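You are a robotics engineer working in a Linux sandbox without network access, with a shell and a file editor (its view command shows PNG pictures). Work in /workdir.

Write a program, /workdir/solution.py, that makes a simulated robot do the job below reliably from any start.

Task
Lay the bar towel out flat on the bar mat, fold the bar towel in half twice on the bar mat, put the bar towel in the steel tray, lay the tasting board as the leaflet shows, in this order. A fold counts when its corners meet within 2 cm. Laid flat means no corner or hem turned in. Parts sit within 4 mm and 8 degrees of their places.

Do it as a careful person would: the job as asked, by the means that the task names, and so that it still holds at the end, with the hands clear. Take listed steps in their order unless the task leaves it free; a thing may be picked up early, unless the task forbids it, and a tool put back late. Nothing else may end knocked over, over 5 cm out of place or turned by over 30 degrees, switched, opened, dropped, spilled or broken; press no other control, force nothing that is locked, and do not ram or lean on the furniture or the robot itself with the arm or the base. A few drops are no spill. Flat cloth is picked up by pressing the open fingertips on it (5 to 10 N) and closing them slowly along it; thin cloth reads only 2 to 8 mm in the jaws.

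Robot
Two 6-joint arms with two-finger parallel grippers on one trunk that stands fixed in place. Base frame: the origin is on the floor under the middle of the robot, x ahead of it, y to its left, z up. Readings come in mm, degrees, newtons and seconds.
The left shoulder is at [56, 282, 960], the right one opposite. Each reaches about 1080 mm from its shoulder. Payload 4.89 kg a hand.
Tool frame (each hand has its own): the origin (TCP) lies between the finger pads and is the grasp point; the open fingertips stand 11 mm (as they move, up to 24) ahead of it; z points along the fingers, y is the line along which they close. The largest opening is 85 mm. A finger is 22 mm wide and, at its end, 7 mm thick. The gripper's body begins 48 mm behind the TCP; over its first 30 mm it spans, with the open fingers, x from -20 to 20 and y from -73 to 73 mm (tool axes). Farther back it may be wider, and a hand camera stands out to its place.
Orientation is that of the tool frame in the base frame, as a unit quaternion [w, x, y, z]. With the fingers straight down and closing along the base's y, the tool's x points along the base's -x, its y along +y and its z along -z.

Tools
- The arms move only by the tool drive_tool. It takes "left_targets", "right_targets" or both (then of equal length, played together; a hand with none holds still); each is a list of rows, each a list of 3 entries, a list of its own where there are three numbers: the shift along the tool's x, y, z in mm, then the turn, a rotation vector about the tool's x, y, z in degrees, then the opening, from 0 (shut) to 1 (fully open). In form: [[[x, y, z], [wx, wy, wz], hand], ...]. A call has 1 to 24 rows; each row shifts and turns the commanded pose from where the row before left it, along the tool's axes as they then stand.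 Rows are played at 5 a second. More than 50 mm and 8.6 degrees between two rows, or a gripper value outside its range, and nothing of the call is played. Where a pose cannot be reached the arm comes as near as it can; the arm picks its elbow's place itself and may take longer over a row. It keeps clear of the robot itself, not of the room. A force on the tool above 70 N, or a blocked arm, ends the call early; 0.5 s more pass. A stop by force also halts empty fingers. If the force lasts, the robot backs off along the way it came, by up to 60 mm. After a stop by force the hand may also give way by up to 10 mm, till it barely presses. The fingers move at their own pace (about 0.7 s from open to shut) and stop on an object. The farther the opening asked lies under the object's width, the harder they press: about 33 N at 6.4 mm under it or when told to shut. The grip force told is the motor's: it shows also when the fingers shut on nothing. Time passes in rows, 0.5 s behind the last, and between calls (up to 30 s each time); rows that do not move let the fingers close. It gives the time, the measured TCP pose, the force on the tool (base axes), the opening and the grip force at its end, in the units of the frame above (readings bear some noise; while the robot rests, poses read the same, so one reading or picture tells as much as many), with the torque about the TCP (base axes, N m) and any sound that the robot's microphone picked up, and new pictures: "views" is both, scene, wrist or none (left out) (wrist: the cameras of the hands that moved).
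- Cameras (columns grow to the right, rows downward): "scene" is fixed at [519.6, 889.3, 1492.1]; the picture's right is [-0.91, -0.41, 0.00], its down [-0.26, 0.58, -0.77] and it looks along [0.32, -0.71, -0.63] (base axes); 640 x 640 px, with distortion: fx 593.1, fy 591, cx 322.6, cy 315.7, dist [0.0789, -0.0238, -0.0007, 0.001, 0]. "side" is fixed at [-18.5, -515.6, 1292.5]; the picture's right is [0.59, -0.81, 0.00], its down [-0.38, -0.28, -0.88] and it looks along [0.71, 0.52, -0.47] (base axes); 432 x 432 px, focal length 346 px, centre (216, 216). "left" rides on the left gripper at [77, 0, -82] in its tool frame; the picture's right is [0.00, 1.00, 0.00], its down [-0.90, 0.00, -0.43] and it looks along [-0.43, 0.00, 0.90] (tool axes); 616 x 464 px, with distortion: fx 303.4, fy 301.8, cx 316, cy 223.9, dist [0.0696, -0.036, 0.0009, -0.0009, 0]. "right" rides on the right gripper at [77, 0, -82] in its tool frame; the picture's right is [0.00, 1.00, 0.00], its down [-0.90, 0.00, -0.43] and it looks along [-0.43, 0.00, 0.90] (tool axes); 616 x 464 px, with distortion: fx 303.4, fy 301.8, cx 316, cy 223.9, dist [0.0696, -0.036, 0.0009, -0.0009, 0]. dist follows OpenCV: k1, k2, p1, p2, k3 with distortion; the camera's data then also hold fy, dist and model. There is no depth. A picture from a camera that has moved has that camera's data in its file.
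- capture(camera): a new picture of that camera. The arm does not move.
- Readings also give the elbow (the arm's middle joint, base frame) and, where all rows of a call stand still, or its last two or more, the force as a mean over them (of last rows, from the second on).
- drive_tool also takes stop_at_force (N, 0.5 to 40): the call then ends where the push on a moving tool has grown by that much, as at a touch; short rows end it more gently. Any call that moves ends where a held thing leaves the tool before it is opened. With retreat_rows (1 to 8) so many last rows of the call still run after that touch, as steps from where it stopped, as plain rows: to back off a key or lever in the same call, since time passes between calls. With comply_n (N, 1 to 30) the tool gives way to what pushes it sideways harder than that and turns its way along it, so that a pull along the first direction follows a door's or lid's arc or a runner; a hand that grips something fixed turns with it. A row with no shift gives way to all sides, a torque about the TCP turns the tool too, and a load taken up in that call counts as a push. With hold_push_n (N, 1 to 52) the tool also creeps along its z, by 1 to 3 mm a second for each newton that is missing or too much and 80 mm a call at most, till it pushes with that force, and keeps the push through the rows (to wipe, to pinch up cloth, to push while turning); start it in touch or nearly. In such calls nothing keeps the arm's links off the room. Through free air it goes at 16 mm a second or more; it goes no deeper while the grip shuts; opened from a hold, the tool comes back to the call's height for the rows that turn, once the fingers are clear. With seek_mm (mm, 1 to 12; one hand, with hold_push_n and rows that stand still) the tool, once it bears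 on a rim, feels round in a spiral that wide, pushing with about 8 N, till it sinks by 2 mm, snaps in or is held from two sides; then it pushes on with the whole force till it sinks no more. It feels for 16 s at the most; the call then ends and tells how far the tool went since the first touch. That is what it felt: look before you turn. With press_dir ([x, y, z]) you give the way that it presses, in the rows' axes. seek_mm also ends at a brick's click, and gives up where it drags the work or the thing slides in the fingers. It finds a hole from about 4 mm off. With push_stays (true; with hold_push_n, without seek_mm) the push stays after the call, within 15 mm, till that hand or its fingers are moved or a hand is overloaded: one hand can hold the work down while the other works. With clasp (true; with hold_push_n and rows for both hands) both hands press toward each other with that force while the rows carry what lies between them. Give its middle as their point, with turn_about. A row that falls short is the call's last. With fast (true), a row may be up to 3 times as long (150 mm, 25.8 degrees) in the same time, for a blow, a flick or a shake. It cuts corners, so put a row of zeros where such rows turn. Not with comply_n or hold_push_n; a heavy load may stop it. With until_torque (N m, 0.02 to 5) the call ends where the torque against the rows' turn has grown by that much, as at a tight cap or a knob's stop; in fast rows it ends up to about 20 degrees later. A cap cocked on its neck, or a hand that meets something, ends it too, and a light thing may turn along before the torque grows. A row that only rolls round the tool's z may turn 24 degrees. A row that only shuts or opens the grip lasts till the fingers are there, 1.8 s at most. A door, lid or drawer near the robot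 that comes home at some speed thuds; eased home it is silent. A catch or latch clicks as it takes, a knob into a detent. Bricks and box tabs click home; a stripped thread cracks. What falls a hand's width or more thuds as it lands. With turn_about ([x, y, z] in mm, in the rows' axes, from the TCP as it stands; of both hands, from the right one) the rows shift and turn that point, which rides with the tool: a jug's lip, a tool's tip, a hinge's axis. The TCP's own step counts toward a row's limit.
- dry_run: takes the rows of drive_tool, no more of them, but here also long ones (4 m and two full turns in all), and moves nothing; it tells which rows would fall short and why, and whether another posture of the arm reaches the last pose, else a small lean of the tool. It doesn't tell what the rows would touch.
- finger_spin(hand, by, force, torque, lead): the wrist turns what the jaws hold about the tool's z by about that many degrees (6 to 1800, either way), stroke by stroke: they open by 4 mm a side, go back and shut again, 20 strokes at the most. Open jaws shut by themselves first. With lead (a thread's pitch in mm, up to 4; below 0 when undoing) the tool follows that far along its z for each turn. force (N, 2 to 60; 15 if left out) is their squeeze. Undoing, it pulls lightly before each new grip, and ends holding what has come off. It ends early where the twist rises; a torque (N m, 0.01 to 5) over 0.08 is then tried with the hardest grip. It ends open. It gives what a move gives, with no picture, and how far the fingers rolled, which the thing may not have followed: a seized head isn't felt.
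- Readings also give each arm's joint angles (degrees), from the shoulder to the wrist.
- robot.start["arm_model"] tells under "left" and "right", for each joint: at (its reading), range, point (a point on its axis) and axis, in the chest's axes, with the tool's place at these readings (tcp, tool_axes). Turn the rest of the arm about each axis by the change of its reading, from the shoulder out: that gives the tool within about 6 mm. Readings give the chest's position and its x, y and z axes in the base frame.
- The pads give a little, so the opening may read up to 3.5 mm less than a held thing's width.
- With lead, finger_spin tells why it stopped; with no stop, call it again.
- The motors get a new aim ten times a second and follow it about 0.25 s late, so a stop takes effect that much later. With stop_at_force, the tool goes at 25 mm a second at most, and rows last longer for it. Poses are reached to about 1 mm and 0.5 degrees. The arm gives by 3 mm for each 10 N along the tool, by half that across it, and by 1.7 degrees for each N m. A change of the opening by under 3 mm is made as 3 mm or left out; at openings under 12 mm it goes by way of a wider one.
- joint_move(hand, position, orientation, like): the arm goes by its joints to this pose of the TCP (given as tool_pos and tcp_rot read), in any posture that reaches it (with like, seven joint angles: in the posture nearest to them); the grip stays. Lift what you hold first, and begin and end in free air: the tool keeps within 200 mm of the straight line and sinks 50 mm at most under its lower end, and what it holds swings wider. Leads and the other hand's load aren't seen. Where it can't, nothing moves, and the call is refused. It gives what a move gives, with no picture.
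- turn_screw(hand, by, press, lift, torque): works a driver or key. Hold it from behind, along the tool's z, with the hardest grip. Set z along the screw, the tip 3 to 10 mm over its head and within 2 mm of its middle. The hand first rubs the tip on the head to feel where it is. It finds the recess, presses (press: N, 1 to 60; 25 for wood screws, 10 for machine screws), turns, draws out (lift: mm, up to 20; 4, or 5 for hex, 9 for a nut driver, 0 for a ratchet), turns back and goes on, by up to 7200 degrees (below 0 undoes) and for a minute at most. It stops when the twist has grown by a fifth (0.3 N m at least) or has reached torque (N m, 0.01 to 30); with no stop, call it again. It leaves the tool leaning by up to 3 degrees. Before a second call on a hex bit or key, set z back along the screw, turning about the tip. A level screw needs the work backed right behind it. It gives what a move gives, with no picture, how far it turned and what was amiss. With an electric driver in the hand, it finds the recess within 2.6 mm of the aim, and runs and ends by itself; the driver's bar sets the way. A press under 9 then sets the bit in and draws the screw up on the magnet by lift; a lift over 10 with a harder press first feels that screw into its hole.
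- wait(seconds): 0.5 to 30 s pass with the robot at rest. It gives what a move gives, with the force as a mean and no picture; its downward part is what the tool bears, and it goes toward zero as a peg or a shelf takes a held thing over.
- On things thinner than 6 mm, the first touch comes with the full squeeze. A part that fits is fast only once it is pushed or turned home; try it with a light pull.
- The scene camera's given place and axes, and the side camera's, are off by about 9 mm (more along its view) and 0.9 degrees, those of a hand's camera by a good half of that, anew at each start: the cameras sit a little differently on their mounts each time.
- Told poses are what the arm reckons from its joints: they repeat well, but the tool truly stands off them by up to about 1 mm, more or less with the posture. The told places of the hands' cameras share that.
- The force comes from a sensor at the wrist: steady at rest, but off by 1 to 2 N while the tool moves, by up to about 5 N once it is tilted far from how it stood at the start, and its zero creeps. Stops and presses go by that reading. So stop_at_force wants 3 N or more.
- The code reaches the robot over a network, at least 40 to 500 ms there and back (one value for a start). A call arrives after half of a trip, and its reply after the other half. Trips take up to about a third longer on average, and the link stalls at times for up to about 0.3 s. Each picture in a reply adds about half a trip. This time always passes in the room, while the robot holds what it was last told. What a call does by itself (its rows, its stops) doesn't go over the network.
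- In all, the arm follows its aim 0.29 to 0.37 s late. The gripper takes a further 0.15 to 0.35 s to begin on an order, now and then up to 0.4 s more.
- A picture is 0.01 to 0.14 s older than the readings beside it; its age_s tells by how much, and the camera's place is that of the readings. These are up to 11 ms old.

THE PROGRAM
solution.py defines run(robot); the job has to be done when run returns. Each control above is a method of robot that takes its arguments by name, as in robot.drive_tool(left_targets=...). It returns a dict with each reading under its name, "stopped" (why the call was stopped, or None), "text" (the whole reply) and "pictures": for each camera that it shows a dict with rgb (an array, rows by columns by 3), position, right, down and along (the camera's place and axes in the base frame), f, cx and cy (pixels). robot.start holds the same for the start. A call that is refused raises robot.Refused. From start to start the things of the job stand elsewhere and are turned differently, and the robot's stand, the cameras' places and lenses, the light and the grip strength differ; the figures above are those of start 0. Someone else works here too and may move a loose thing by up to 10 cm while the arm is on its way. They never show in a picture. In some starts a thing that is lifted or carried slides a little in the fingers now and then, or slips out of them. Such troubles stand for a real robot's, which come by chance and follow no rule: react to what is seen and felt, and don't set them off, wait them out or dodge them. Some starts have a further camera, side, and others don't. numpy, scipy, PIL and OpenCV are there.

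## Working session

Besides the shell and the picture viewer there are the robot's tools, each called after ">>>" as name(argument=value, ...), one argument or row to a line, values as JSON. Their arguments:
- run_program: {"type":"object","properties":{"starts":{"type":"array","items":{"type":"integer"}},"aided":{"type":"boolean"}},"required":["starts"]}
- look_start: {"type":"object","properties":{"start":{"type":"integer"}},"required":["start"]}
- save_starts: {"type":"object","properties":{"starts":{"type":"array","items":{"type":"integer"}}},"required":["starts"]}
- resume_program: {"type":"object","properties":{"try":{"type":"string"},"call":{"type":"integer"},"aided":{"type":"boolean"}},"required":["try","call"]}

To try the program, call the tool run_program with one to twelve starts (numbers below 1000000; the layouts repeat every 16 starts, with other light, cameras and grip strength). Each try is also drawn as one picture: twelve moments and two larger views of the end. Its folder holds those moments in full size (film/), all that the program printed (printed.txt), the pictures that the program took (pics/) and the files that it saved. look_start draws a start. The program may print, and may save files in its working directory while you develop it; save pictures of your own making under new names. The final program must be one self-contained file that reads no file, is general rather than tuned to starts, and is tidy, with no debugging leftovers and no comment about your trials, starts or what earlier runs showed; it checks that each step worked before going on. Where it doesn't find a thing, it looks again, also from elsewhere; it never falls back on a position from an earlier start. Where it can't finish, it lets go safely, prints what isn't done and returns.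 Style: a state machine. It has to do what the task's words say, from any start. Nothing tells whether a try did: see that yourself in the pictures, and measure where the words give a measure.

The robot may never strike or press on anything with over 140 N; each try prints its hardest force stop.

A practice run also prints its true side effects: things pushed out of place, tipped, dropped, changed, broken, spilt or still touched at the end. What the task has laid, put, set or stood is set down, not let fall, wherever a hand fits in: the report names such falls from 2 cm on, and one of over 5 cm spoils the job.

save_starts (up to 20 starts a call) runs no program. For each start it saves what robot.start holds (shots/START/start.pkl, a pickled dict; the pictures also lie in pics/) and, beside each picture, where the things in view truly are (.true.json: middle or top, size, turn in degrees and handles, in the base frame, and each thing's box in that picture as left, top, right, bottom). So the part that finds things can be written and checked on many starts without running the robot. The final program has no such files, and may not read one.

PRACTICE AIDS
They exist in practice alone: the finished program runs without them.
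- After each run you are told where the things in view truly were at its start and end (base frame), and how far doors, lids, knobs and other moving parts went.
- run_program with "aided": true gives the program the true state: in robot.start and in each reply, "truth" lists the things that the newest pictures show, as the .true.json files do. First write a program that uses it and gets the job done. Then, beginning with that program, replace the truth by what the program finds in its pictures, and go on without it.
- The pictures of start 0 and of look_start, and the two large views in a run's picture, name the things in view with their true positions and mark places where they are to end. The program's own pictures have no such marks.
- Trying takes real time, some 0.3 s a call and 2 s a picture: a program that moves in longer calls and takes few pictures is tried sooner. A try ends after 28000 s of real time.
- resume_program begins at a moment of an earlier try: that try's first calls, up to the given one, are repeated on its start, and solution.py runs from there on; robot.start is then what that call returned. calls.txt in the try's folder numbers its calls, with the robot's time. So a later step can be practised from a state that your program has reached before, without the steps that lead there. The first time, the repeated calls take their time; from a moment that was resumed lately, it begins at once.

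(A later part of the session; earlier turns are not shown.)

```bash
cd /workdir; cat src/h_fold.py src/k_job.py
```

```text
# ---------------------------------------------------------------- folding the towel

HALVED, QUARTERED = vec(TOWEL_SIZE[1], TOWEL_SIZE[0] / 2), TOWEL_SIZE[::-1] / 2
OVERHANG = 24.0         # so much of the doubled towel is laid over the table's edge, to be taken by its faces
BITE = 56.0             # the fingers reach this far into the twice folded towel


def facing(box, angle):
    """The same box, with the side that is nearest to a heading as its first."""
    quarters = round(wrap(angle - box.angle) / 90)
    return Box(box.middle, wrap(box.angle + 90 * quarters), box.size[::-1] if quarters % 2 else box.size, box.z)


def neatly_folded(towel, size, angle, leeway=0):
    """The towel's rectangle, if it has about this size and no layer stands out beyond it; or None."""
    if not towel.found:
        return None
    box, share = fit_box(towel.outline)
    box = facing(box, angle)
    ahead, aside = box.local(towel.outline).T
    longest = max(np.ptp(ahead[side * aside > side * np.median(aside)]) for side in (1, -1))
    gap = np.linalg.norm(towel.outline - box.corners()[0], axis=1).min()
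    note('NEAT?', box.middle, round(box.angle, 1), box.size, round(share * 100), round(longest, 1), round(np.ptp(aside), 1), round(gap, 1))
    snapshot(towel)
    excess = max(longest - size[0] - 4.5, longest - box.size[0] - 9, np.ptp(aside) - size[1] - 7,
                 *(size - box.size - (14, 8)), gap - 8.5, 85 - 100 * share)
    return box if excess < leeway else None


class Folding(Flattening):
    table_edge = None       # how far ahead of the mat's middle the table begins (below zero)

    def feel_table_edge(self):
        arms, mat = self.arms, self.mat
        for back in (70, 140):
            start = over_mat(mat, -mat.size[0] / 2 - back, 60, 0)
            arms.move({"left": [To(start + (0, 0, 90), hand_axes(mat.angle), 0), To(start + (0, 0, 10))],
                       "right": To(over_mat(mat, -200, -330, 300), hand_axes(mat.angle))})
            free = arms.move({"left": To(start - (0, 0, 16), step=5)}, stop_at_force=5)
            if free and not arms.move({"left": To(by=vec(mat.axes[0] * (back - 5), 0), step=4)}, stop_at_force=5):
                self.table_edge = mat.local(arms.tip("left"))[0] + FINGER_WIDTH / 2
                arms.move({"left": [To(by=vec(-mat.axes[0] * 15, 0)), To(by=(0, 0, 120))]})
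                return
            self.rise(["left"])
        raise Trouble("the table's edge was not felt")

    def fold_first(self, box):
        """Lift the towel along its middle line, so that both halves hang, and lay it down doubled."""
        mat, edge = self.mat, self.table_edge
        box = facing(box, wrap(box.angle + (0 if box.size[0] > box.size[1] else 90) - 45, 180) + 45)
        stance = self.eased(Stance(box.middle, box.angle, box.size[1] - 40, flip=(0, 180)), 170)
        if not stance or not self.come_over(stance, 31):
            return False
        if not self.pinch(stance):
            self.let_go()
            return False
        hang = box.size[0] / 2 - 14
        end = Stance(mat.world((edge - OVERHANG + box.size[1] / 2, -80)), mat.angle + 90, stance.span,
                     tilt=30, flip=stance.flip)
        lifted, start = stance.but(up=hang + 20), end.but(hang + 85, up=hang + 20, tilt=0)
        laid = self.carry(self.at(lifted, step=20),
                          *(self.near(lifted.blend(start, k / 3), step=30) for k in (1, 2, 3)), To(rows=3),
                          self.near(end.but(hang + 70, up=hang - 5, tilt=5), step=12),
                          self.near(end.but(hang + 15, up=hang - 22, tilt=15), step=15),
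                          self.near(end.but(hang / 2, up=hang / 2), step=15), self.near(end.but(up=14), step=15))
        self.let_go() if laid else self.put_down()
        return laid

    def lower_tip(self, stance, gap, **pace):
        """Waypoints that put the pads' ends of the lower, open fingers where the stance has the shut fingertips."""
        shift = toward(stance.tilt) * gap / 2 + toward(stance.tilt - 90) * tip_retreat(gap)
        return self.at(stance.but(shift[0], up=stance.up + shift[1]), gap=gap, **pace)

    def shut_from_above(self, held, hands=HANDS):
        """Shut the grips while their lower fingers stay where they are. True if all hold."""
        self.both(self.lower_tip(held, 40, rows=3), self.lower_tip(held, 14, rows=3), To(), self.lower_tip(held, 7),
                  hands=hands)
        return self.clamp(hands, lift=0)

    def take_faces(self, box):
        """Take all layers by their faces at the end that overhangs the table; gives the stance, or None."""
        near = box.world((-box.size[0] / 2, 0))
        held = Stance(near, box.angle, box.size[1] - 40, 5, (7, 7), 72)
        held = held.but(self.table_edge - self.mat.local(near)[0])
        note('depth', length(held.middle - near))
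        self.flip = held.flip
        self.both(self.lower_tip(held.but(-50, up=115), 64))
        for room in (4, 9):
            below = held.but(-room - 2.5 * abs(wrap(box.angle - self.mat.angle)) / 2, up=-37)
            self.both(self.lower_tip(below.but(-35), 64), To(), self.lower_tip(below, 64, step=12), To())
            if self.both(self.lower_tip(below.but(up=-21), 64, step=5),
                         self.lower_tip(below.but(-3, up=held.up), 64, step=5), stop_at_force=12):
                self.both(self.lower_tip(held, 64, step=4), To())
                snapshot(None)
                if self.shut_from_above(held):
                    snapshot(None)
                    return held
                break
        self.both(To(gap=50, by=(0, 0, 20 * (self.arms.gap["left"] < 50)), rows=3), To(rows=2),
                  To(by=vec(-45 * self.mat.axes[0], 0), step=15), To(by=(0, 0, 170)))
        return None

    def fold_second(self, box):
        """Take both layers by their faces at the overhanging end, lay them on the far end and brush them down."""
        far = box.world((box.size[0] / 2, 0))
        beyond = self.mat.local(far)[0] - (self.table_edge - OVERHANG + HALVED[0] + 1)
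        far -= 0.75 * np.clip(beyond, -6, 6) * toward(box.angle)    # the hands laid it more exactly than it is seen
        box = Box(far - HALVED[0] / 2 * toward(box.angle), box.angle, vec(HALVED[0], box.size[1]))
        held = self.take_faces(box)
        if not held:
            return False
        reach = -box.local(held.middle)[0]
        end = held.but(2 * reach - 4, span=held.span - 2, up=14, tilt=-22)
        above = end.but(-14, up=28)
        arc = []
        for angle in np.radians(np.arange(22.5, 181, 22.5)):
            stance = held.blend(above, angle / math.pi)
            arc.append(stance.but(middle=held.blend(above, (1 - math.cos(angle)) / 2).middle,
                                  up=stance.up + 0.8 * reach * math.sin(angle),
                                  tilt=np.interp(angle, (0, math.pi / 2, math.pi), (held.tilt, 10, end.tilt))))
        laid = self.carry(*(self.near(stance, step=15) for stance in arc), self.near(end.but(-5, up=21), rows=2),
                          self.near(end, rows=2), To())
        note('laid', self.arms.tip('left'))
        snapshot(None)
        end = end.but(tilt=0)
        self.both(To(gap=20, rows=2), To(rows=2), self.near(end.but(20, up=14), gap=70, rows=5), To(rows=2),
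                  self.near(end.but(65, up=12), step=10), To(by=(0, 0, 70)))
        return laid

    def scoop(self, hand, fold):
        """Work a lower finger under the middle of the fold, nip the fold and raise it. True if it holds."""
        arms = self.arms
        ready = fold.but(-14, up=13, span=32, splay=(18, 18), tilt=58)
        self.one(hand, self.lower_tip(ready.but(-10, up=60), 80), self.lower_tip(ready, 80, step=15), To(rows=2))
        self.one(hand, To(rows=6), To(by=vec(24 * toward(fold.angle), 0), step=4),
                 hold_push_n=max(arms.force(hand)[2] + 3, 1), press_dir=(-arms.axes(hand)[2]).tolist())
        held = ready.but(38, up=22)
        self.one(hand, self.lower_tip(held.but(-7, up=15), 80, step=4), self.lower_tip(held, 80, step=4))
        if not self.shut_from_above(held, [hand]):
            return False
        note('nip')
        return self.one(hand, self.at(fold.but(32, up=58, span=ready.span, splay=ready.splay), step=8))

    def take_under(self, hand, held, slide):
        """Slide a lower finger under the raised fold, then outward along it, and shut that grip. True if it holds."""
        low = held.but(up=9)
        beside = low.but(span=held.span - 2 * slide)
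        ready = beside.but(-BITE - 25)
        ok = self.one(hand, self.lower_tip(ready.but(-20, up=70), 80), self.lower_tip(ready, 80, step=20), To(),
                      self.lower_tip(beside, 80, step=10), self.lower_tip(low, 80, step=10),
                      self.lower_tip(held, 80, step=6), To())
        snapshot(None)
        ok = ok and self.shut_from_above(held, [hand])
        note('under', hand)
        return ok

    def take_fold(self, box):
        """Take all layers by their faces at the closed near end; gives the stance, or None."""
        fold = Stance(box.world((-box.size[0] / 2, 0)), box.angle, box.size[1] - 44, splay=(15, 7), tilt=58)
        held = fold.but(BITE, up=9)
        self.flip = held.flip
        self.one("left", self.at(held.but(-110, up=120, span=held.span + 60)))
        if not (self.scoop("right", fold) and self.take_under("left", held.but(up=16), 16)):
            return None
        self.one("right", To(by=(0, 0, -5), step=10), To(gap=40, by=(0, 0, 5), rows=3), To(rows=3),
                 To(by=vec(-55 * toward(held.angle), 0), step=12))
        snapshot(None)
        self.both({"left": self.at(held.but(4, up=34), step=10)["left"],
                   "right": self.at(held.but(-80, up=130, tilt=30, span=held.span + 30))["right"]})
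        held = held.but(up=20)
        return held if self.take_under("right", held, 30) else None

    def find_tray(self):
        """The inside of the steel tray beside the mat."""
        mat = self.mat
        area = Box(mat.world((-40, -mat.size[1] / 2 - 160)), mat.angle, vec(300, 240), mat.z - MAT_THICKNESS)
        for spot in ((-30, 0), (40, -70), (-90, 50)):
            matcher = Matcher(self.views_of("right", area.world(spot)), "steel")
            place, score = matcher.search(TRAY, area, 8, np.arange(-42, 43, 6))
            note('tray', place.round(1).tolist(), round(score * 100))
            if score > LIKELY:
                return Box(place[:2], place[3], TRAY_SIZE - 6, mat.z)
        raise Trouble("the steel tray was not found")

    def stow(self, box, tray):
        """Take the folded towel by its closed end and draw it over the far rim into the tray."""
        held = self.take_fold(box)
        snapshot(None)
        if not held:
            self.let_go()
            return False
        floor, hang = tray.z - self.mat.z, box.size[0] - BITE + 2
        end = held.but(middle=tray.world((box.size[0] / 2 - hang + 6, 6)), angle=tray.angle, up=floor + 10, tilt=45)
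        rim = end.but(TRAY_SIZE[0] / 2 - tray.local(end.middle)[0], tilt=held.tilt)
        over = rim.but(20, up=floor + hang + 45)
        laid = self.carry(self.at(held.but(15, up=45), step=12), self.at(held.but(hang - 35, up=over.up), step=15),
                          self.near(over, step=30), To(rows=2))
        snapshot(None)
        laid = laid and self.carry(self.near(rim.but(15, up=floor + hang + 2), step=12),
                                   self.near(rim.but(-35, up=floor + hang - 12), step=12),
                                   self.near(rim.but(-65, up=floor + 34, tilt=50), step=10), self.near(end, step=10))
        snapshot(None)
        self.both(self.lower_tip(end, 36, rows=4), To(rows=3), To(by=vec(-tray.axes[0] * 45, 35), step=8))
        self.rise()
        return laid




# ---------------------------------------------------------------- the job

class State(Enum):
    SURVEY = "find the bar mat"
    FLATTEN = "lay the bar towel flat on the bar mat"
    FIRST_FOLD = "fold the bar towel in half"
    SECOND_FOLD = "fold the bar towel in half again"
    STOW = "put the bar towel in the steel tray"
    LEAFLET = "find the tasting board and read the leaflet"
    GLASSES = "seat the taster glasses"
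    BLOCKS = "seat the name blocks"
    DONE = "done"


MOST_VISITS = 8


class Job:
    """The state machine. Each state's method does that step, looks whether it worked and gives the next state."""

    def __init__(self, robot):
        self.arms = Arms(robot)
        self.state = State.SURVEY
        self.visits = Counter()
        self.cloth = self.laying = self.towel = None

    def step(self):
        self.visits[self.state] += 1
        if self.visits[self.state] > MOST_VISITS:
            raise Trouble(f"too many tries to {self.state.value}")
        print(f"{self.arms.reply['time']:.0f} s: {self.state.value}")
        self.state = getattr(self, self.state.name.lower())()

    def survey(self):
        mat = survey(self.arms)
        self.cloth, self.laying = Folding(self.arms, mat), Laying(self.arms, mat)
        self.cloth.feel_table_edge()
        return State.FLATTEN

    def flatten(self):
        self.towel = self.cloth.flatten()
        return State.FIRST_FOLD

    def folded(self, towel, size):
        """The folded towel's rectangle if it is neat, judged a little less strictly with each new try; or None."""
        return neatly_folded(towel, size, self.cloth.mat.angle, 0.6 * (self.visits[self.state] - 1))

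    def first_fold(self):
        self.cloth.fold_first(self.towel)
        self.towel = self.folded(self.cloth.see(), HALVED)
        return State.SECOND_FOLD if self.towel else State.FLATTEN

    def second_fold(self):
        halved = self.towel
        self.cloth.fold_second(halved)
        self.towel = self.folded(self.cloth.see(10), QUARTERED)
        return State.STOW if self.towel and halved.outside(self.towel.corners()).max() < 10 else State.FLATTEN

    def stow(self):
        tray = self.cloth.find_tray()
        self.cloth.stow(self.towel, tray)
        stowed = self.folded(self.cloth.see_closely("right", tray.middle, 10), QUARTERED)
        if stowed and tray.outside(stowed.corners()).max() < 0:
            return State.LEAFLET
        self.towel = self.folded(self.cloth.see(10), QUARTERED)
        return State.STOW if self.towel and self.cloth.mat.outside(self.towel.corners()).max() < 0 else State.FLATTEN

    def leaflet(self):
        self.cloth.park("right")
        self.laying.find_board()
        self.laying.read_leaflet()
        return State.GLASSES

    def glasses(self):
        self.laying.lay(GLASSES)
        return State.BLOCKS if self.laying.check_seats(GLASSES) else State.GLASSES

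    def blocks(self):
        self.laying.lay(BLOCKS)
        return State.DONE if self.laying.check_seats(BLOCKS) else State.BLOCKS

    def clear_hands(self):
        """Set down whatever a hand still holds, open it and raise it."""
        arms = self.arms
        for hand in HANDS:
            if arms.holds(hand):
                arms.move({hand: To(by=(0, 0, -450), step=5)}, stop_at_force=4)
                arms.move({hand: [To(gap=min(arms.opening(hand) + 15, WIDEST)), To(rows=4)]})
            arms.move({hand: To(by=(0, 0, max(arms.shoulder[hand][2] + 50 - arms.tip(hand)[2], 0)))})


def run(robot):
    job = Job(robot)
    try:
        while job.state is not State.DONE:
            job.step()
        print("The job is done.")
    except (Trouble, robot.Refused) as trouble:
        steps = list(State)
        print(f"Stopped: {trouble}. Not done:", "; ".join(step.value for step in steps[steps.index(job.state):-1]))
    job.clear_hands()
```

```bash
cd /workdir; cat src/g_flatten.py
```

```text
# ---------------------------------------------------------------- laying the towel flat

PINCH_GAP = 43.0        # the fingers' opening as they come down on cloth
PINCH_DEPTH = 30.0      # a pinch lies this far within the edge that it lifts
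PINCH_INSET = 24.0      # and this far within the side
DRAW = 70.0             # the towel is drawn this far to bring its hem out
MOST_TIME = 3000.0      # seconds after which the towel is given up


def fullness(span):
    """Near one if a span is that of one of the towel's sides."""
    return math.exp(-(np.abs(TOWEL_SIZE - span).min() / 14) ** 2)


def edges_to_lift(towel, longest):
    """Pairs of points by which to lift the towel, the most promising first.

    Best are bare corners at the ends of a full edge. Without any, the two ends of the `longest` line bring some out.
    """
    ring = towel.outline[::5]
    a, b = np.unravel_index(np.linalg.norm(ring[:, None] - ring, axis=2).argmax(), (len(ring),) * 2)
    edges = [(longest, ring[a], ring[b])]
    for corner, way in itertools.product(towel.corners, (1, -1)):
        trust = (corner.clean + 0.01) ** 0.5
        end, clean = towel.edge_end(corner, way)
        span = length(end - corner.point)
        if span > 140 and clean <= corner.clean:
            whole = fullness(span) * (0.25 + clean ** 0.5)
            edges.append((trust * (0.4 + span / TOWEL_SIZE[0] + whole), corner.point, end))
        for other in towel.corners:
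            line = other.tip - corner.point
            if 130 < length(line) < 330 and unit(line) @ corner.sides[way < 0] > 0.85 and length(other.tip - end) > 30:
                edges.append((trust * (0.3 + 0.6 * length(line) / TOWEL_SIZE[0]), corner.point, other.tip))
    return sorted(edges, key=lambda edge: -edge[0])


def pinch_place(towel, nominal, along, inward):
    """The place nearest to the nominal one at which both open fingertips bear on the cloth."""
    shifts = np.array(sorted(itertools.product(range(0, 90, 2), range(-60, 62, 2)), key=length))
    places = nominal + shifts @ np.array([along, inward])
    fingers = [towel.inside(places + a * along + b * inward * (PINCH_GAP / 2 + 2)) for a in (-4, 8) for b in (-1, 1)]
    return places[(np.min(fingers, 0) > 2).argmax()]


class Flattening(Hands):
    def stance_on(self, a, b, inward):
        """A stance with a hand at each of two points, if possible with the cloth behind it; or None."""
        ahead = heading(-inward)
        for angle in (ahead, wrap(ahead + 180)):
            flips = [(0, 0)] if abs(angle) < 60 else [(0, 180) if angle > 0 else (180, 0), (0, 0)]
            for flip in flips if abs(angle) < 110 else ():
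                stance = self.eased(Stance((a + b) / 2, angle, length(b - a), flip=flip), 110)
                if stance and self.eased(stance.but(middle=self.mat.middle, angle=self.mat.angle, up=40)):
                    return stance
        return None

    def fetch(self, towel, tries):
        """Lift the towel near a corner with one hand and draw it out across the mat."""
        arms, mat = self.arms, self.mat
        hand = "left" if mat.local(towel.middle)[1] > 0 else "right"
        side = SIDE[hand]
        towel = self.see_closely(hand, towel.middle)
        if not towel.found:
            return
        tips = [corner.tip for corner in sorted(towel.corners, key=lambda corner: -corner.clean)] + [towel.middle]
        tip = tips[tries % len(tips)]
        yaw = heading(tip - arms.shoulder[hand][:2])
        along = toward(yaw) * math.copysign(1, toward(yaw) @ (towel.middle - tip))
        place = pinch_place(towel, tip + 13 * along, along, left_of(along))
        axes = arms.leaning(hand, vec(place, mat.z + 90), yaw)
        if axes is None or not arms.move({hand: [To(vec(place, mat.z + 90), axes, PINCH_GAP), To()]}):
            return
        arms.move({hand: To(vec(place, mat.z + 8), step=25)})
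        arms.move({hand: [To(rows=6), To(gap=14, rows=5)]}, hold_push_n=7)
        if not self.clamp([hand]):
            note('MISS fetch')
            return self.let_go([hand])
        high = over_mat(mat, -40, -side * 130, 410)
        if not arms.move({hand: [To(by=(0, 0, 150), step=30),
                                 To(over_mat(mat, 0, side * 170, 350), hand_axes(mat.angle, 15)),
                                 To(high, hand_axes(mat.angle, 30, mat.angle - side * 40)), To(rows=3),
                                 To(over_mat(mat, -20, side * 50, 150), hand_axes(mat.angle), step=28),
                                 To(over_mat(mat, -20, side * 165, 8), step=28)]}):
            note('LOST fetch')
            return self.put_down()
        self.let_go([hand])

    def spread(self, towel, a, b):
        """Lift the towel by the edge between two points, stretch it and draw it over the mat.

        Gives the way that it was drawn (1 is away from the robot), 0 if it slipped, None if the edge is out of reach.
        """
        arms, mat = self.arms, self.mat
        along = unit(b - a)
        inward = left_of(along) * math.copysign(1, left_of(along) @ (towel.middle - a))
        a, b = (pinch_place(towel, end + sign * along * PINCH_INSET + inward * PINCH_DEPTH, sign * along, inward)
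                for end, sign in ((a, 1), (b, -1)))
        stance = length(b - a) > 105 and self.stance_on(a, b, inward)
        if not stance or not self.come_over(stance, PINCH_GAP):
            return None
        way = -1 if toward(stance.angle) @ inward > 0 else 1
        note('pair', a, b, way)
        if not self.pinch(stance):
            note('MISS')
            self.let_go()
            return 0
        lifted = stance.but(up=110, span=stance.span - 4)
        hanging = Stance(mat.world((-way * 50 - 20, -15)), mat.angle, lifted.span, 310, flip=stance.flip)
        if not self.carry(self.at(lifted, step=30), *(self.near(lifted.blend(hanging, k / 3)) for k in (1, 2, 3))):
            note('LOST lift')
            self.put_down()
            return 0
        self.both({hand: To(by=vec(mat.axes[1] * SIDE[hand] * (390 - lifted.span) / 2, 0), step=2.5) for hand in HANDS},
                  stop_at_force=3)
        span = length(arms.tip("left") - arms.tip("right")) - 6
        note('taut', stance.span, span + 6)
        depth = TOWEL_SIZE[0] if span < 265 else TOWEL_SIZE[1]
        ahead = way * min(depth / 2 + 25, mat.size[0] / 2 - 5) - max(0, 290 - depth)
        end = Stance(mat.world((ahead - way * PINCH_DEPTH, -20 if span < 320 else -10)), mat.angle, span,
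                     flip=stance.flip)
        hang = depth - 2 * PINCH_DEPTH
        if not self.carry(self.near(end.but(-way * (hang + 60), up=hang + 45)), To(rows=3),
                          self.near(end.but(-way * (hang + 20), up=hang - 15), step=20),
                          self.near(end.but(-way * (hang / 2 + 30), up=hang / 2), step=25),
                          self.near(end.but(-way * 45, up=40), step=25),
                          self.near(end.but(way * 8, up=22), step=20), To(), self.near(end.but(up=6), rows=2)):
            note('LOST lay')
            self.put_down()
            return 0
        self.both(To(gap=30, by=vec(way * mat.axes[0] * 12, 0), rows=3), To(rows=3))
        self.rise()
        return way

    def smooth(self, towel, way):
        """If the towel is open but for its hem, press two bare corners and draw them the given way. True if done."""
        mat = self.mat
        a, b = (max(towel.corners, key=lambda corner: mat.local(corner.tip) @ (way, side)) for side in (0.8, -0.8))
        span = length(a.point - b.point)
        room = mat.size[0] / 2 - 8 - max(way * mat.local(corner.point)[0] for corner in (a, b))
        if min(a.clean, b.clean) < 0.01 or fullness(span) < 0.3 or towel.area < 0.75 * TOWEL_SIZE.prod() or room < 30:
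            return False
        start = Stance((a.point + b.point) / 2, wrap(heading(a.point - b.point) - 90), span - 24).but(-way * 4)
        far = self.eased(start.but(max(way, 0) * min(room, DRAW), up=60))
        if not far:
            return False
        start = start.but(splay=far.splay, tilt=far.tilt)
        self.stroke(start, start.but(way * min(room, DRAW), span=start.span + 10))
        return True

    def stroke(self, start, end):
        """Press the shut fingertips on the cloth and draw them from one stance to another."""
        shifts = {hand: self.poses(end)[hand][0] - tip for hand, (tip, _) in self.poses(start).items()}
        if self.both(self.at(start.but(up=60), gap=0), To(), self.at(start.but(up=5), step=25)):
            self.both(To(rows=3), {hand: To(by=shifts[hand], step=8) for hand in HANDS}, To(),
                      hold_push_n=6, stop_at_force=25)
        self.rise()

    def brush_out(self, box, index, gap):
        """Hold the towel down with one hand and sweep a corner that is turned in outward with the other."""
        corner, out = box.corners()[index], toward(box.angle + 45 + 90 * index)
        hand = "left" if out @ self.mat.axes[1] > 0 else "right"
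        inset = 2 * gap + 26
        start = self.eased(Stance(corner - (inset + 95) * out, wrap(heading(SIDE[hand] * out) - 90), 190), 60)
        note('BRUSH', index, round(gap), bool(start))
        if start and self.both(self.at(start.but(up=60), gap=0), To(), self.at(start.but(up=7), step=25)):
            self.both(To(rows=4), hold_push_n=4)
            self.one(hand, To(by=(0, 0, 3)), To(by=vec((inset + 6) * out, 0), step=4), To())
        self.rise()

    def find_towel(self):
        """The towel as seen from above the mat or, failing that, from either side of it."""
        towel = self.see()
        for hand in HANDS:
            if not towel.found:
                towel = self.see_closely(hand, self.mat.world((0, SIDE[hand] * 380)))
        if not towel.found:
            raise Trouble("the bar towel was not found")
        return towel

    def flatten(self):
        """Work the towel until it lies flat on the mat; gives its rectangle."""
        way, best, stalls, fetches, brushed, longest = 0, 0.0, 0, 0, 0, 0.38
        while self.arms.reply["time"] < MOST_TIME:
            towel = self.find_towel()
            snapshot(towel)
            box, share = fit_box(towel.outline)
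            gaps = np.linalg.norm(towel.outline - box.corners()[:, None], axis=2).min(1)
            misfit = np.abs(np.sort(box.size) - np.sort(TOWEL_SIZE)).max()
            note('flat?', round(share, 2), np.round(gaps), box.size, round(float(box.outside(towel.outline).min()), 1))
            if self.mat.outside(towel.outline).max() < 0 and share > 0.8 and misfit < 8:
                if gaps.max() < 8.5 and box.outside(towel.outline).min() > -8:
                    return box
                if 8.5 <= gaps.max() < 40 and brushed < 2:
                    self.brush_out(box, gaps.argmax(), gaps.max())
                    way, brushed = 0, brushed + 1
                    continue
            if way and len(towel.corners) > 1 and self.smooth(towel, -way):
                way = 0
                continue
            brushed = 0
            stalls = 0 if towel.area > best + 4000 else stalls + 1
            best, way = max(best, towel.area), None
            nearly = towel.area > 0.75 * TOWEL_SIZE.prod()
            if self.mat.outside(towel.middle) < -40 and stalls < (12 if nearly else 6):
                edges = edges_to_lift(towel, longest)
                if nearly:
                    edges.sort(key=lambda edge: -edge[0] * (0.5 if self.is_near(towel, *edge[1:]) else 1))
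                note('edges', *[round(e[0], 2) for e in edges[:4]], 'stalls', stalls)
                skip = sum(edge[0] > 0.6 * edges[0][0] for edge in edges[1:1 + (0, 0, 1, 0, 2, 1)[stalls % 6]])
                for score, a, b in edges[skip:] + edges[:skip]:
                    way = self.spread(towel, a, b)
                    if way is not None:
                        longest = 0.02 if score == longest else 0.25
                        break
            if way is None:
                self.fetch(towel, fetches // 2)
                best, stalls, fetches, longest = 0.0, 0, fetches + 1, 0.38
        raise Trouble("the bar towel would not lie flat")

    def is_near(self, towel, a, b):
        """Whether the edge between two points is the one toward the robot."""
        return unit((a + b) / 2 - towel.middle) @ self.mat.axes[0] < -0.5
```

```bash
cd /workdir; cat dev/neat.py; ls; ls tries 2>/dev/null | tail -15; nproc; timeout 500 python3 dev/neat.py 075 2>&1 | tail -90
```

```text
import sys; sys.path.insert(0,'/workdir/dev')
from tops import *
import re
for d in runs(sys.argv[1]):
    T=np.array([float(l.split()[1]) for l in open(d+'/calls.txt')]); S=sees(d); out=[]
    main.note=lambda *a: out.append(a)
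    prev=None
    for k,e in enumerate(S):
        im=pic(e[1])['rgb']; 
        t=towel(d,e)
        if not t.found: continue
        box,share=fit_box(t.outline); f=t.area/TOWEL_SIZE.prod()
        if share>0.7 and (0.44<f<0.54 or 0.22<f<0.3):
            if f<0.3: t=towel(d,e,10)
            size=HALVED if f>0.3 else QUARTERED
            ok=neatly_folded(t,size,0); a=out[-1]
            print(d[-3:],k,'H' if f>0.3 else 'Q',bool(ok),'mid',a[1],'ang',a[2],'size',a[3],'share',a[4],'longest',a[5],'wide',a[6],'gap',a[7],flush=True)
dev
old
pics
runs
shots
solution.py
src
start0
view
2
192 17 H True mid [698.3 -21.8] ang -0.6 size [246.1 166.9] share 97 longest 251.5 wide 169.4 gap 1.5
192 18 Q True mid [758.5 -21.2] ang -0.5 size [125.9 164.1] share 97 longest 128.6 wide 170.3 gap 4.3
193 7 H True mid [696.9 -20.7] ang 0.0 size [244.7 166.8] share 98 longest 248.7 wide 169.1 gap 2.9
193 8 Q True mid [758.5 -19.8] ang -0.6 size [127.2 164.6] share 97 longest 129.4 wide 169.3 gap 5.1
194 15 H False mid [697.7 -22. ] ang 0.7 size [255.4 166.9] share 92 longest 263.8 wide 169.7 gap 1.7
194 16 H False mid [698.1 -20.8] ang 0.5 size [253.9 166.9] share 93 longest 264.2 wide 169.7 gap 1.6
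195 10 H True mid [699.  -21.3] ang 0.0 size [250.5 169.1] share 97 longest 255.0 wide 171.0 gap 3.1
195 11 Q True mid [760.1 -20.7] ang -0.4 size [127.  164.8] share 97 longest 128.5 wide 171.2 gap 2.3
196 10 H True mid [697.8 -18.5] ang 0.7 size [248.6 166.6] share 98 longest 254.9 wide 169.0 gap 1.7
196 11 Q True mid [757.7 -18. ] ang 0.5 size [128.5 162.7] share 93 longest 131.4 wide 170.8 gap 1.8
197 6 H True mid [695.5 -19.2] ang 0.3 size [249.8 165.9] share 94 longest 255.0 wide 169.6 gap 4.6
197 7 Q True mid [756.5 -19.7] ang 0.3 size [124.5 164.5] share 98 longest 126.0 wide 170.0 gap 5.2
197 8 Q True mid [ 730.1 -364.2] ang -0.3 size [126.3 162.1] share 96 longest 127.2 wide 169.5 gap 2.8
197 9 Q True mid [ 730.1 -364.6] ang -0.4 size [126.2 162.3] share 96 longest 127.2 wide 170.5 gap 3.3
197 34 H True mid [699.  -18.9] ang -0.6 size [248.2 167.1] share 94 longest 253.7 wide 168.5 gap 1.5
197 35 Q True mid [759.  -18.8] ang -0.8 size [128.5 164.2] share 99 longest 130.0 wide 170.1 gap 3.5
198 11 H True mid [701.2 -16.4] ang 0.4 size [254.6 167.9] share 99 longest 258.5 wide 170.6 gap 2.5
198 12 Q True mid [763.9 -14.7] ang -0.8 size [128.2 164.8] share 95 longest 131.5 wide 169.9 gap 4.8
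199 12 H False mid [700. -20.] ang 0.2 size [252.1 166.6] share 93 longest 264.0 wide 167.9 gap 1.0
199 13 H False mid [699.7 -19.9] ang 0.1 size [252.3 166.6] share 89 longest 264.0 wide 167.3 gap 1.0
199 27 H False mid [697.  -19.6] ang -0.3 size [249.9 163.9] share 92 longest 261.1 wide 166.7 gap 1.6
199 28 H True mid [696.8 -19.7] ang -0.4 size [249.9 164. ] share 93 longest 258.0 wide 166.8 gap 1.4
199 42 H True mid [695.7 -19. ] ang -0.8 size [249.5 164.3] share 96 longest 256.5 wide 168.3 gap 2.7
199 43 Q True mid [764.1 -21. ] ang -3.4 size [127.  163.4] share 98 longest 131.4 wide 169.6 gap 4.7
199 44 Q True mid [764.2 -20.9] ang -3.4 size [127.  162.8] share 98 longest 131.4 wide 169.1 gap 4.6
199 45 H False mid [857.4 -40.7] ang 2.4 size [238.6 161.4] share 79 longest 266.4 wide 167.1 gap 2.8
199 51 H True mid [697.4 -18.9] ang 0.4 size [250.6 167. ] share 94 longest 259.4 wide 170.7 gap 3.7
199 52 Q False mid [760.8 -17.9] ang -0.3 size [129.5 164.4] share 96 longest 134.3 wide 170.1 gap 4.2
199 53 Q False mid [760.7 -18. ] ang -0.5 size [129.4 163.6] share 96 longest 133.7 wide 170.2 gap 3.8
199 66 H True mid [695.4 -20.5] ang 0.3 size [250.9 168. ] share 93 longest 259.2 wide 170.3 gap 4.5
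199 67 Q False mid [763.3 -18.5] ang -2.5 size [129.  163.2] share 96 longest 132.5 wide 170.4 gap 2.0
199 68 Q False mid [763.6 -18.6] ang -2.5 size [129.  163.1] share 95 longest 132.8 wide 170.7 gap 1.9
199 78 H False mid [698.1 -20.1] ang 0.3 size [257.7 166.4] share 92 longest 269.4 wide 168.0 gap 1.4
199 79 H False mid [698.2 -20. ] ang 0.3 size [257.5 166.4] share 95 longest 263.8 wide 167.9 gap 1.5
200 8 H False mid [701.3 -15. ] ang 1.7 size [258.4 167.1] share 88 longest 269.5 wide 170.5 gap 4.1
200 9 H False mid [701.2 -14.8] ang 1.7 size [258.8 167.2] share 89 longest 267.1 wide 170.8 gap 4.1
200 32 H True mid [697.6 -19. ] ang 0.7 size [248.  168.7] share 92 longest 255.5 wide 171.1 gap 3.6
200 33 Q False mid [765.3 -15.6] ang -3.1 size [131.  164.7] share 91 longest 141.0 wide 170.7 gap 3.5
200 34 Q False mid [765.3 -15.6] ang -3.6 size [131.1 164.7] share 85 longest 140.6 wide 171.6 gap 3.4
200 46 H True mid [694. -19.] ang 0.7 size [251.6 168.7] share 95 longest 255.5 wide 171.0 gap 2.0
200 47 Q False mid [764.9 -16.2] ang -1.6 size [128.1 165.5] share 87 longest 139.1 wide 171.3 gap 4.1
200 48 Q False mid [765.2 -16.1] ang -1.7 size [127.9 165.7] share 89 longest 139.0 wide 170.4 gap 4.0
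200 57 H True mid [699.9 -17.5] ang 0.6 size [255.7 164.2] share 99 longest 260.1 wide 168.1 gap 3.4
200 58 Q True mid [763.1 -17.2] ang 0.4 size [128.1 164.9] share 99 longest 129.5 wide 169.8 gap 4.1
201 43 H True mid [696.1 -20.2] ang 0.3 size [255.4 166.5] share 98 longest 259.7 wide 168.7 gap 1.7
201 44 Q True mid [763.6 -20.1] ang -2.7 size [127.9 166.1] share 96 longest 130.6 wide 171.2 gap 7.8
202 9 H True mid [698.1 -20.6] ang -0.4 size [250.8 168.2] share 98 longest 252.5 wide 171.5 gap 1.5
202 10 Q True mid [758.8 -19.4] ang -0.7 size [127.1 164.5] share 96 longest 128.4 wide 171.3 gap 2.9
203 22 H True mid [696.  -18.5] ang -0.3 size [245.6 165. ] share 98 longest 249.3 wide 168.8 gap 3.2
203 23 Q True mid [757.  -17.9] ang -0.7 size [127.4 163.6] share 95 longest 129.9 wide 168.4 gap 3.1
```

```bash
cd /workdir; cat src/f_towel_work.py src/d_towel_sight.py
```

```text
# ---------------------------------------------------------------- cloth in two hands

ROOM = 12.0             # the least room between the two arms


@dataclass
class Stance:
    """Both hands side by side, closing along the heading `angle`.

    `up` is the fingertips' height over the mat. The hands lean apart by `splay` and point ahead by `tilt`.
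    Their cameras are on the outer sides, unless they are turned inward by a `flip` of 180.
    """
    middle: np.ndarray
    angle: float
    span: float
    up: float = 0.0
    splay: tuple = (4.0, 4.0)
    tilt: float = 0.0
    flip: tuple = (0, 0)

    def but(self, ahead=0.0, **changes):
        changed = replace(self, **changes)
        return replace(changed, middle=changed.middle + ahead * toward(changed.angle))

    def blend(self, other, share):
        return Stance(*(np.add(np.multiply(a, 1 - share), np.multiply(b, share))
                        for a, b in zip(vars(self).values(), vars(other).values())))


class Hands:
    """Both hands at work on cloth."""

    def __init__(self, arms, mat):
        self.arms, self.mat = arms, mat
        self.flip = (0, 0)

    def poses(self, stance):
        line = toward(stance.angle + 90)
        return {hand: (vec(stance.middle + SIDE[hand] * line * stance.span / 2, self.mat.z + stance.up),
                       turn(vec(-line, 0), stance.tilt)
                       @ hand_axes(stance.angle + SIDE[hand] * (flip - 90), lean, stance.angle - SIDE[hand] * 90))
                for hand, lean, flip in zip(HANDS, stance.splay, stance.flip)}

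    def fits(self, stance):
        poses = self.poses(stance)
        yaws = (stance.angle + SIDE[hand] * (flip - 90) for hand, flip in zip(HANDS, stance.flip))
        rolls = (yaw + wrap(self.arms.roll(hand, *poses[hand]) - yaw) for hand, yaw in zip(HANDS, yaws))
        return max(map(abs, rolls)) < 170 and self.arms.clearance(poses) > ROOM

    def eased(self, stance, rise=0):
        """The stance with the least further lean at which it fits, or None.

        With a `rise` it keeps its tilt and also fits that much higher.
        """
        changes = itertools.product((0, 6, 12, 18, 24, -10, -16, -22, -30), repeat=2)
        changes = itertools.product(changes, (0,) if rise else (0, 10, 20, 30, 40, 50, -10, -20))
        for splay, tilt in sorted(changes, key=lambda change: length(vec(change[0], 0.8 * change[1]))):
            tried = stance.but(splay=tuple(np.add(stance.splay, splay)), tilt=stance.tilt + tilt)
            if self.fits(tried) and (not rise or self.fits(tried.but(up=tried.up + rise))):
                return tried
        return None

    def at(self, stance, **pace):
        return {hand: To(tip, axes, **pace) for hand, (tip, axes) in self.poses(stance).items()}

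    def near(self, stance, **pace):
        return self.at(self.eased(stance) or stance, **pace)

    def both(self, *stations, hands=HANDS, **options):
        """Move both hands through stations, each one waypoint for both or one for each."""
        return self.arms.move({hand: [station if isinstance(station, To) else station[hand] for station in stations]
                               for hand in hands}, **options)

    def one(self, hand, *stations, **options):
        return self.both(*stations, hands=[hand], **options)

    def carry(self, *stations):
        """True if the hands arrive and both still hold cloth."""
        return self.both(*stations) and all(self.arms.holds(hand) for hand in HANDS)

    def rise(self, hands=HANDS):
        for _ in range(2):
            if self.arms.move({hand: [To(by=(0, 0, 20), rows=2), To(by=(0, 0, 80))] for hand in hands}):
                return

    def clamp(self, hands=HANDS, lift=2):
        """Ease off the mat and shut the grips by stages, to follow the cloth as it gives. True if all hold."""
        arms = self.arms
        arms.move({hand: [To(by=(0, 0, lift)), To(gap=7), To(gap=3.5), To(gap=0), To(rows=2)] for hand in hands})
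        for _ in range(3):
            weak = [hand for hand in hands if arms.reply[hand + "_grip_force"] < 18 or arms.opening(hand) > 7]
            note('grip', *[arms.reply[hand + "_grip_force"] for hand in hands])
            if not weak:
                break
            arms.move({hand: [To(by=(0, 0, lift), gap=3.5), To(rows=2), To(gap=0), To(rows=2)] for hand in weak})
        return all(arms.holds(hand) for hand in hands)

    def come_over(self, stance, gap):
        """Bring the hands over their places. If the arms will not go there, they go back; then False."""
        self.flip = stance.flip
        if self.both(self.at(stance.but(up=80), gap=gap), To()):
            return True
        self.arms.move({hand: To(*self.lookout(hand)) for hand in HANDS})
        return False

    def pinch(self, stance):
        """Press the open fingertips on the cloth and pinch up a pleat in each hand. True if both have one."""
        self.both(self.at(stance.but(up=6), step=25))
        self.both(To(rows=3), To(gap=14, rows=5), hold_push_n=6)
        return self.clamp()

    def let_go(self, hands=HANDS):
        arms = self.arms
        arms.move({hand: [To(gap=22, by=(0, 0, 2), rows=2), To(rows=3), To(by=-35 * arms.axes(hand)[:, 2], rows=4),
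                          To(by=(0, 0, 70))] for hand in hands})

    def put_down(self):
        """After a slip: lower whatever the hands still hold to the mat, and let go."""
        arms, mat = self.arms, self.mat
        holding = [hand for hand in HANDS if arms.holds(hand)]
        if len(holding) == 2:
            span = min(length(arms.tip("left") - arms.tip("right")), 300)
            self.both(self.near(Stance(mat.world((-50, 0)), mat.angle, span, 10, flip=self.flip), step=30))
        elif holding:
            hand, other = holding[0], OTHER[holding[0]]
            arms.move({other: To(by=(0, 0, 60))})
            self.park(other)
            up = max(arms.tip(hand)[2] - mat.z, 120)
            arms.move({hand: [To(over_mat(mat, -30, -SIDE[hand] * 40, up), hand_axes(mat.angle)),
                              To(over_mat(mat, -30, SIDE[hand] * 130, 10), step=30)]})
        self.let_go(holding or HANDS)

    def park(self, hand):
        self.arms.move({hand: To(over_mat(self.mat, -200, SIDE[hand] * 330, 330), hand_axes(self.mat.angle))})

    def lookout(self, hand):
        return over_mat(self.mat, -80, SIDE[hand] * 140, 370), hand_axes(self.mat.angle)

    def see(self, up=1):
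        """The towel on and around the mat, from both hands held high."""
        views = self.arms.look({hand: self.lookout(hand) for hand in HANDS})
        return Towel(views, self.mat.middle, (300, 520), self.mat.z + up)

    def views_of(self, hand, middle):
        """Views of a place from two sides with one hand, the other one out of the way."""
        arms, mat, views = self.arms, self.mat, []
        self.park(OTHER[hand])
        for aside in (60, -60):
            tip = vec(middle + (-130, aside), mat.z + 230)
            views += arms.look({hand: (tip, arms.leaning(hand, tip, least=12))})
        return views

    def see_closely(self, hand, middle, up=0):
        return Towel(self.views_of(hand, middle), middle, 260, self.mat.z + up)


# ---------------------------------------------------------------- seeing the towel

TOWEL_SIZE = vec(337, 256)


@dataclass
class Corner:
    """A point of the towel's outline at which it turns outward."""
    point: np.ndarray       # where the two sides meet
    tip: np.ndarray         # the nearest point of the cloth
    sides: tuple            # the directions of the two sides, away from it
    index: int              # its place on the outline
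    clean: float            # from 0 to 1: how much it looks like a bare, square corner of one layer


class Towel:
    """The towel seen from above: the green that all views agree on."""

    def __init__(self, views, middle, reach, z):
        plans = [Plan(view, middle, reach, z) for view in views]
        self.plan = plans[0]
        greens = [plan.rgb[..., 1] - (plan.rgb[..., 0] + plan.rgb[..., 2]) / 2 for plan in plans]
        agreed, seen = np.ones(self.plan.seen.shape, bool), np.zeros(self.plan.seen.shape, bool)
        for plan, green in zip(plans, greens):
            surely = opened(greenness(blur(plan.rgb, 1.5)) > 0.55, 4)
            level = blur(green * surely, 5) / np.maximum(blur(surely, 5), 1e-3)
            near = cv2.dilate(surely.astype(np.uint8), disc(8)) > 0
            fringe = near & (blur(green, 0.7) > 0.45 * level) & (greenness(blur(plan.rgb, 0.7)) > 0.1)
            agreed &= surely | fringe | ~plan.seen
            seen |= plan.seen
        outline = self.plan.outline(opened(agreed & seen, 1))
        self.found = outline is not None and cv2.contourArea(outline.astype(np.float32)) > 3000
        if not self.found:
            return
        self.mask = cv2.fillPoly(np.zeros(seen.shape, np.uint8), [(outline - self.plan.origin).round().astype(int)], 1)
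        self.area = float(self.mask.sum())
        self.middle = self.plan.points[self.mask > 0].mean(0)
        self.whole = not (cv2.dilate(np.pad(self.mask, 1), disc(2)) > 0)[~np.pad(seen, 1)].any()
        self.depth = cv2.distanceTransform(self.mask, cv2.DIST_L2, 5)
        slopes = [np.hypot(*np.gradient(blur(np.log(plan.rgb[..., 1] + 8), 2))) * plan.seen for plan in plans]
        self.creases = np.max(slopes, 0) * (self.depth > 6)
        self.outline = self.resampled(outline)
        self.corners = self.find_corners()

    @staticmethod
    def resampled(outline):
        """The outline, smoothed, with a point every millimetre."""
        ring = gaussian_filter1d(outline, 1.2, axis=0, mode="wrap")
        ring = np.vstack([ring, ring[:1]])
        run = vec(0, np.cumsum(np.linalg.norm(np.diff(ring, axis=0), axis=1)))
        return np.column_stack([np.interp(np.arange(run[-1]), run, ring[:, axis]) for axis in (0, 1)])

    def find_corners(self):
        ring = self.outline
        before, after = ring - np.roll(ring, 24, 0), np.roll(ring, -24, 0) - ring
        bend = wrap(np.degrees(np.arctan2(after[:, 1], after[:, 0]) - np.arctan2(before[:, 1], before[:, 0])))
        bend = gaussian_filter1d(bend, 2, mode="wrap")
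        peaks = (bend > 38) & (bend >= np.max([np.roll(bend, k) for k in range(-22, 23)], 0))
        return [self.corner_at(i) for i in np.flatnonzero(peaks)]

    def corner_at(self, index):
        lines, crooked = [], 0.0
        for way in (1, -1):
            side = self.outline.take(index + way * np.arange(16, 60), 0, mode="wrap")
            direction = np.linalg.svd(side - side.mean(0))[2][0]
            direction *= np.sign(direction @ (side[-1] - side[0]))
            lines.append((side.mean(0), direction))
            crooked = max(crooked, float(np.std((side - side.mean(0)) @ left_of(direction))))
        (a, u), (b, v) = lines
        angle = (heading(v) - heading(u)) % 360
        tip = point = self.outline[index]
        if 45 < angle < 135:
            meeting = a + u * np.linalg.solve(np.column_stack([u, -v]), b - a)[0]
            if length(meeting - tip) < 25:
                point = meeting
                tip = self.outline[np.linalg.norm(self.outline - point, axis=1).argmin()]
        near = (np.linalg.norm(self.plan.points - tip, axis=2) < 55) & (self.depth > 6)
        creased = np.percentile(self.creases[near], 95) if near.any() else 1.0
        flaws = vec((angle - 90) / 18, crooked / 1.5, length(point - tip) / 9, creased / 0.022)
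        return Corner(point, tip, (u, v), index, float(np.exp(-flaws @ flaws / 2)))

    def edge_end(self, corner, way):
        """Where the straight edge ends that leaves a corner counter-clockwise (way 1) or clockwise (-1)."""
        run = self.outline.take(corner.index + way * np.arange(10, TOWEL_SIZE[0] + 30, dtype=int), 0, mode="wrap")
        run = run - corner.point
        count = 30
        while count < len(run) and np.abs(run[10:count] @ left_of(unit(run[count]))).max() < 4 + count / 40:
            count += 1
        end = corner.point + run[count - 1]
        other = min(self.corners, key=lambda other: length(other.tip - end))
        if other is not corner and length(other.tip - end) < 30:
            return other.point, other.clean
        return corner.point + run[max(count - 30, 0)], 0.0

    def inside(self, points):
        """How far within the outline the points lie."""
        return self.plan.at(self.depth, points)
```

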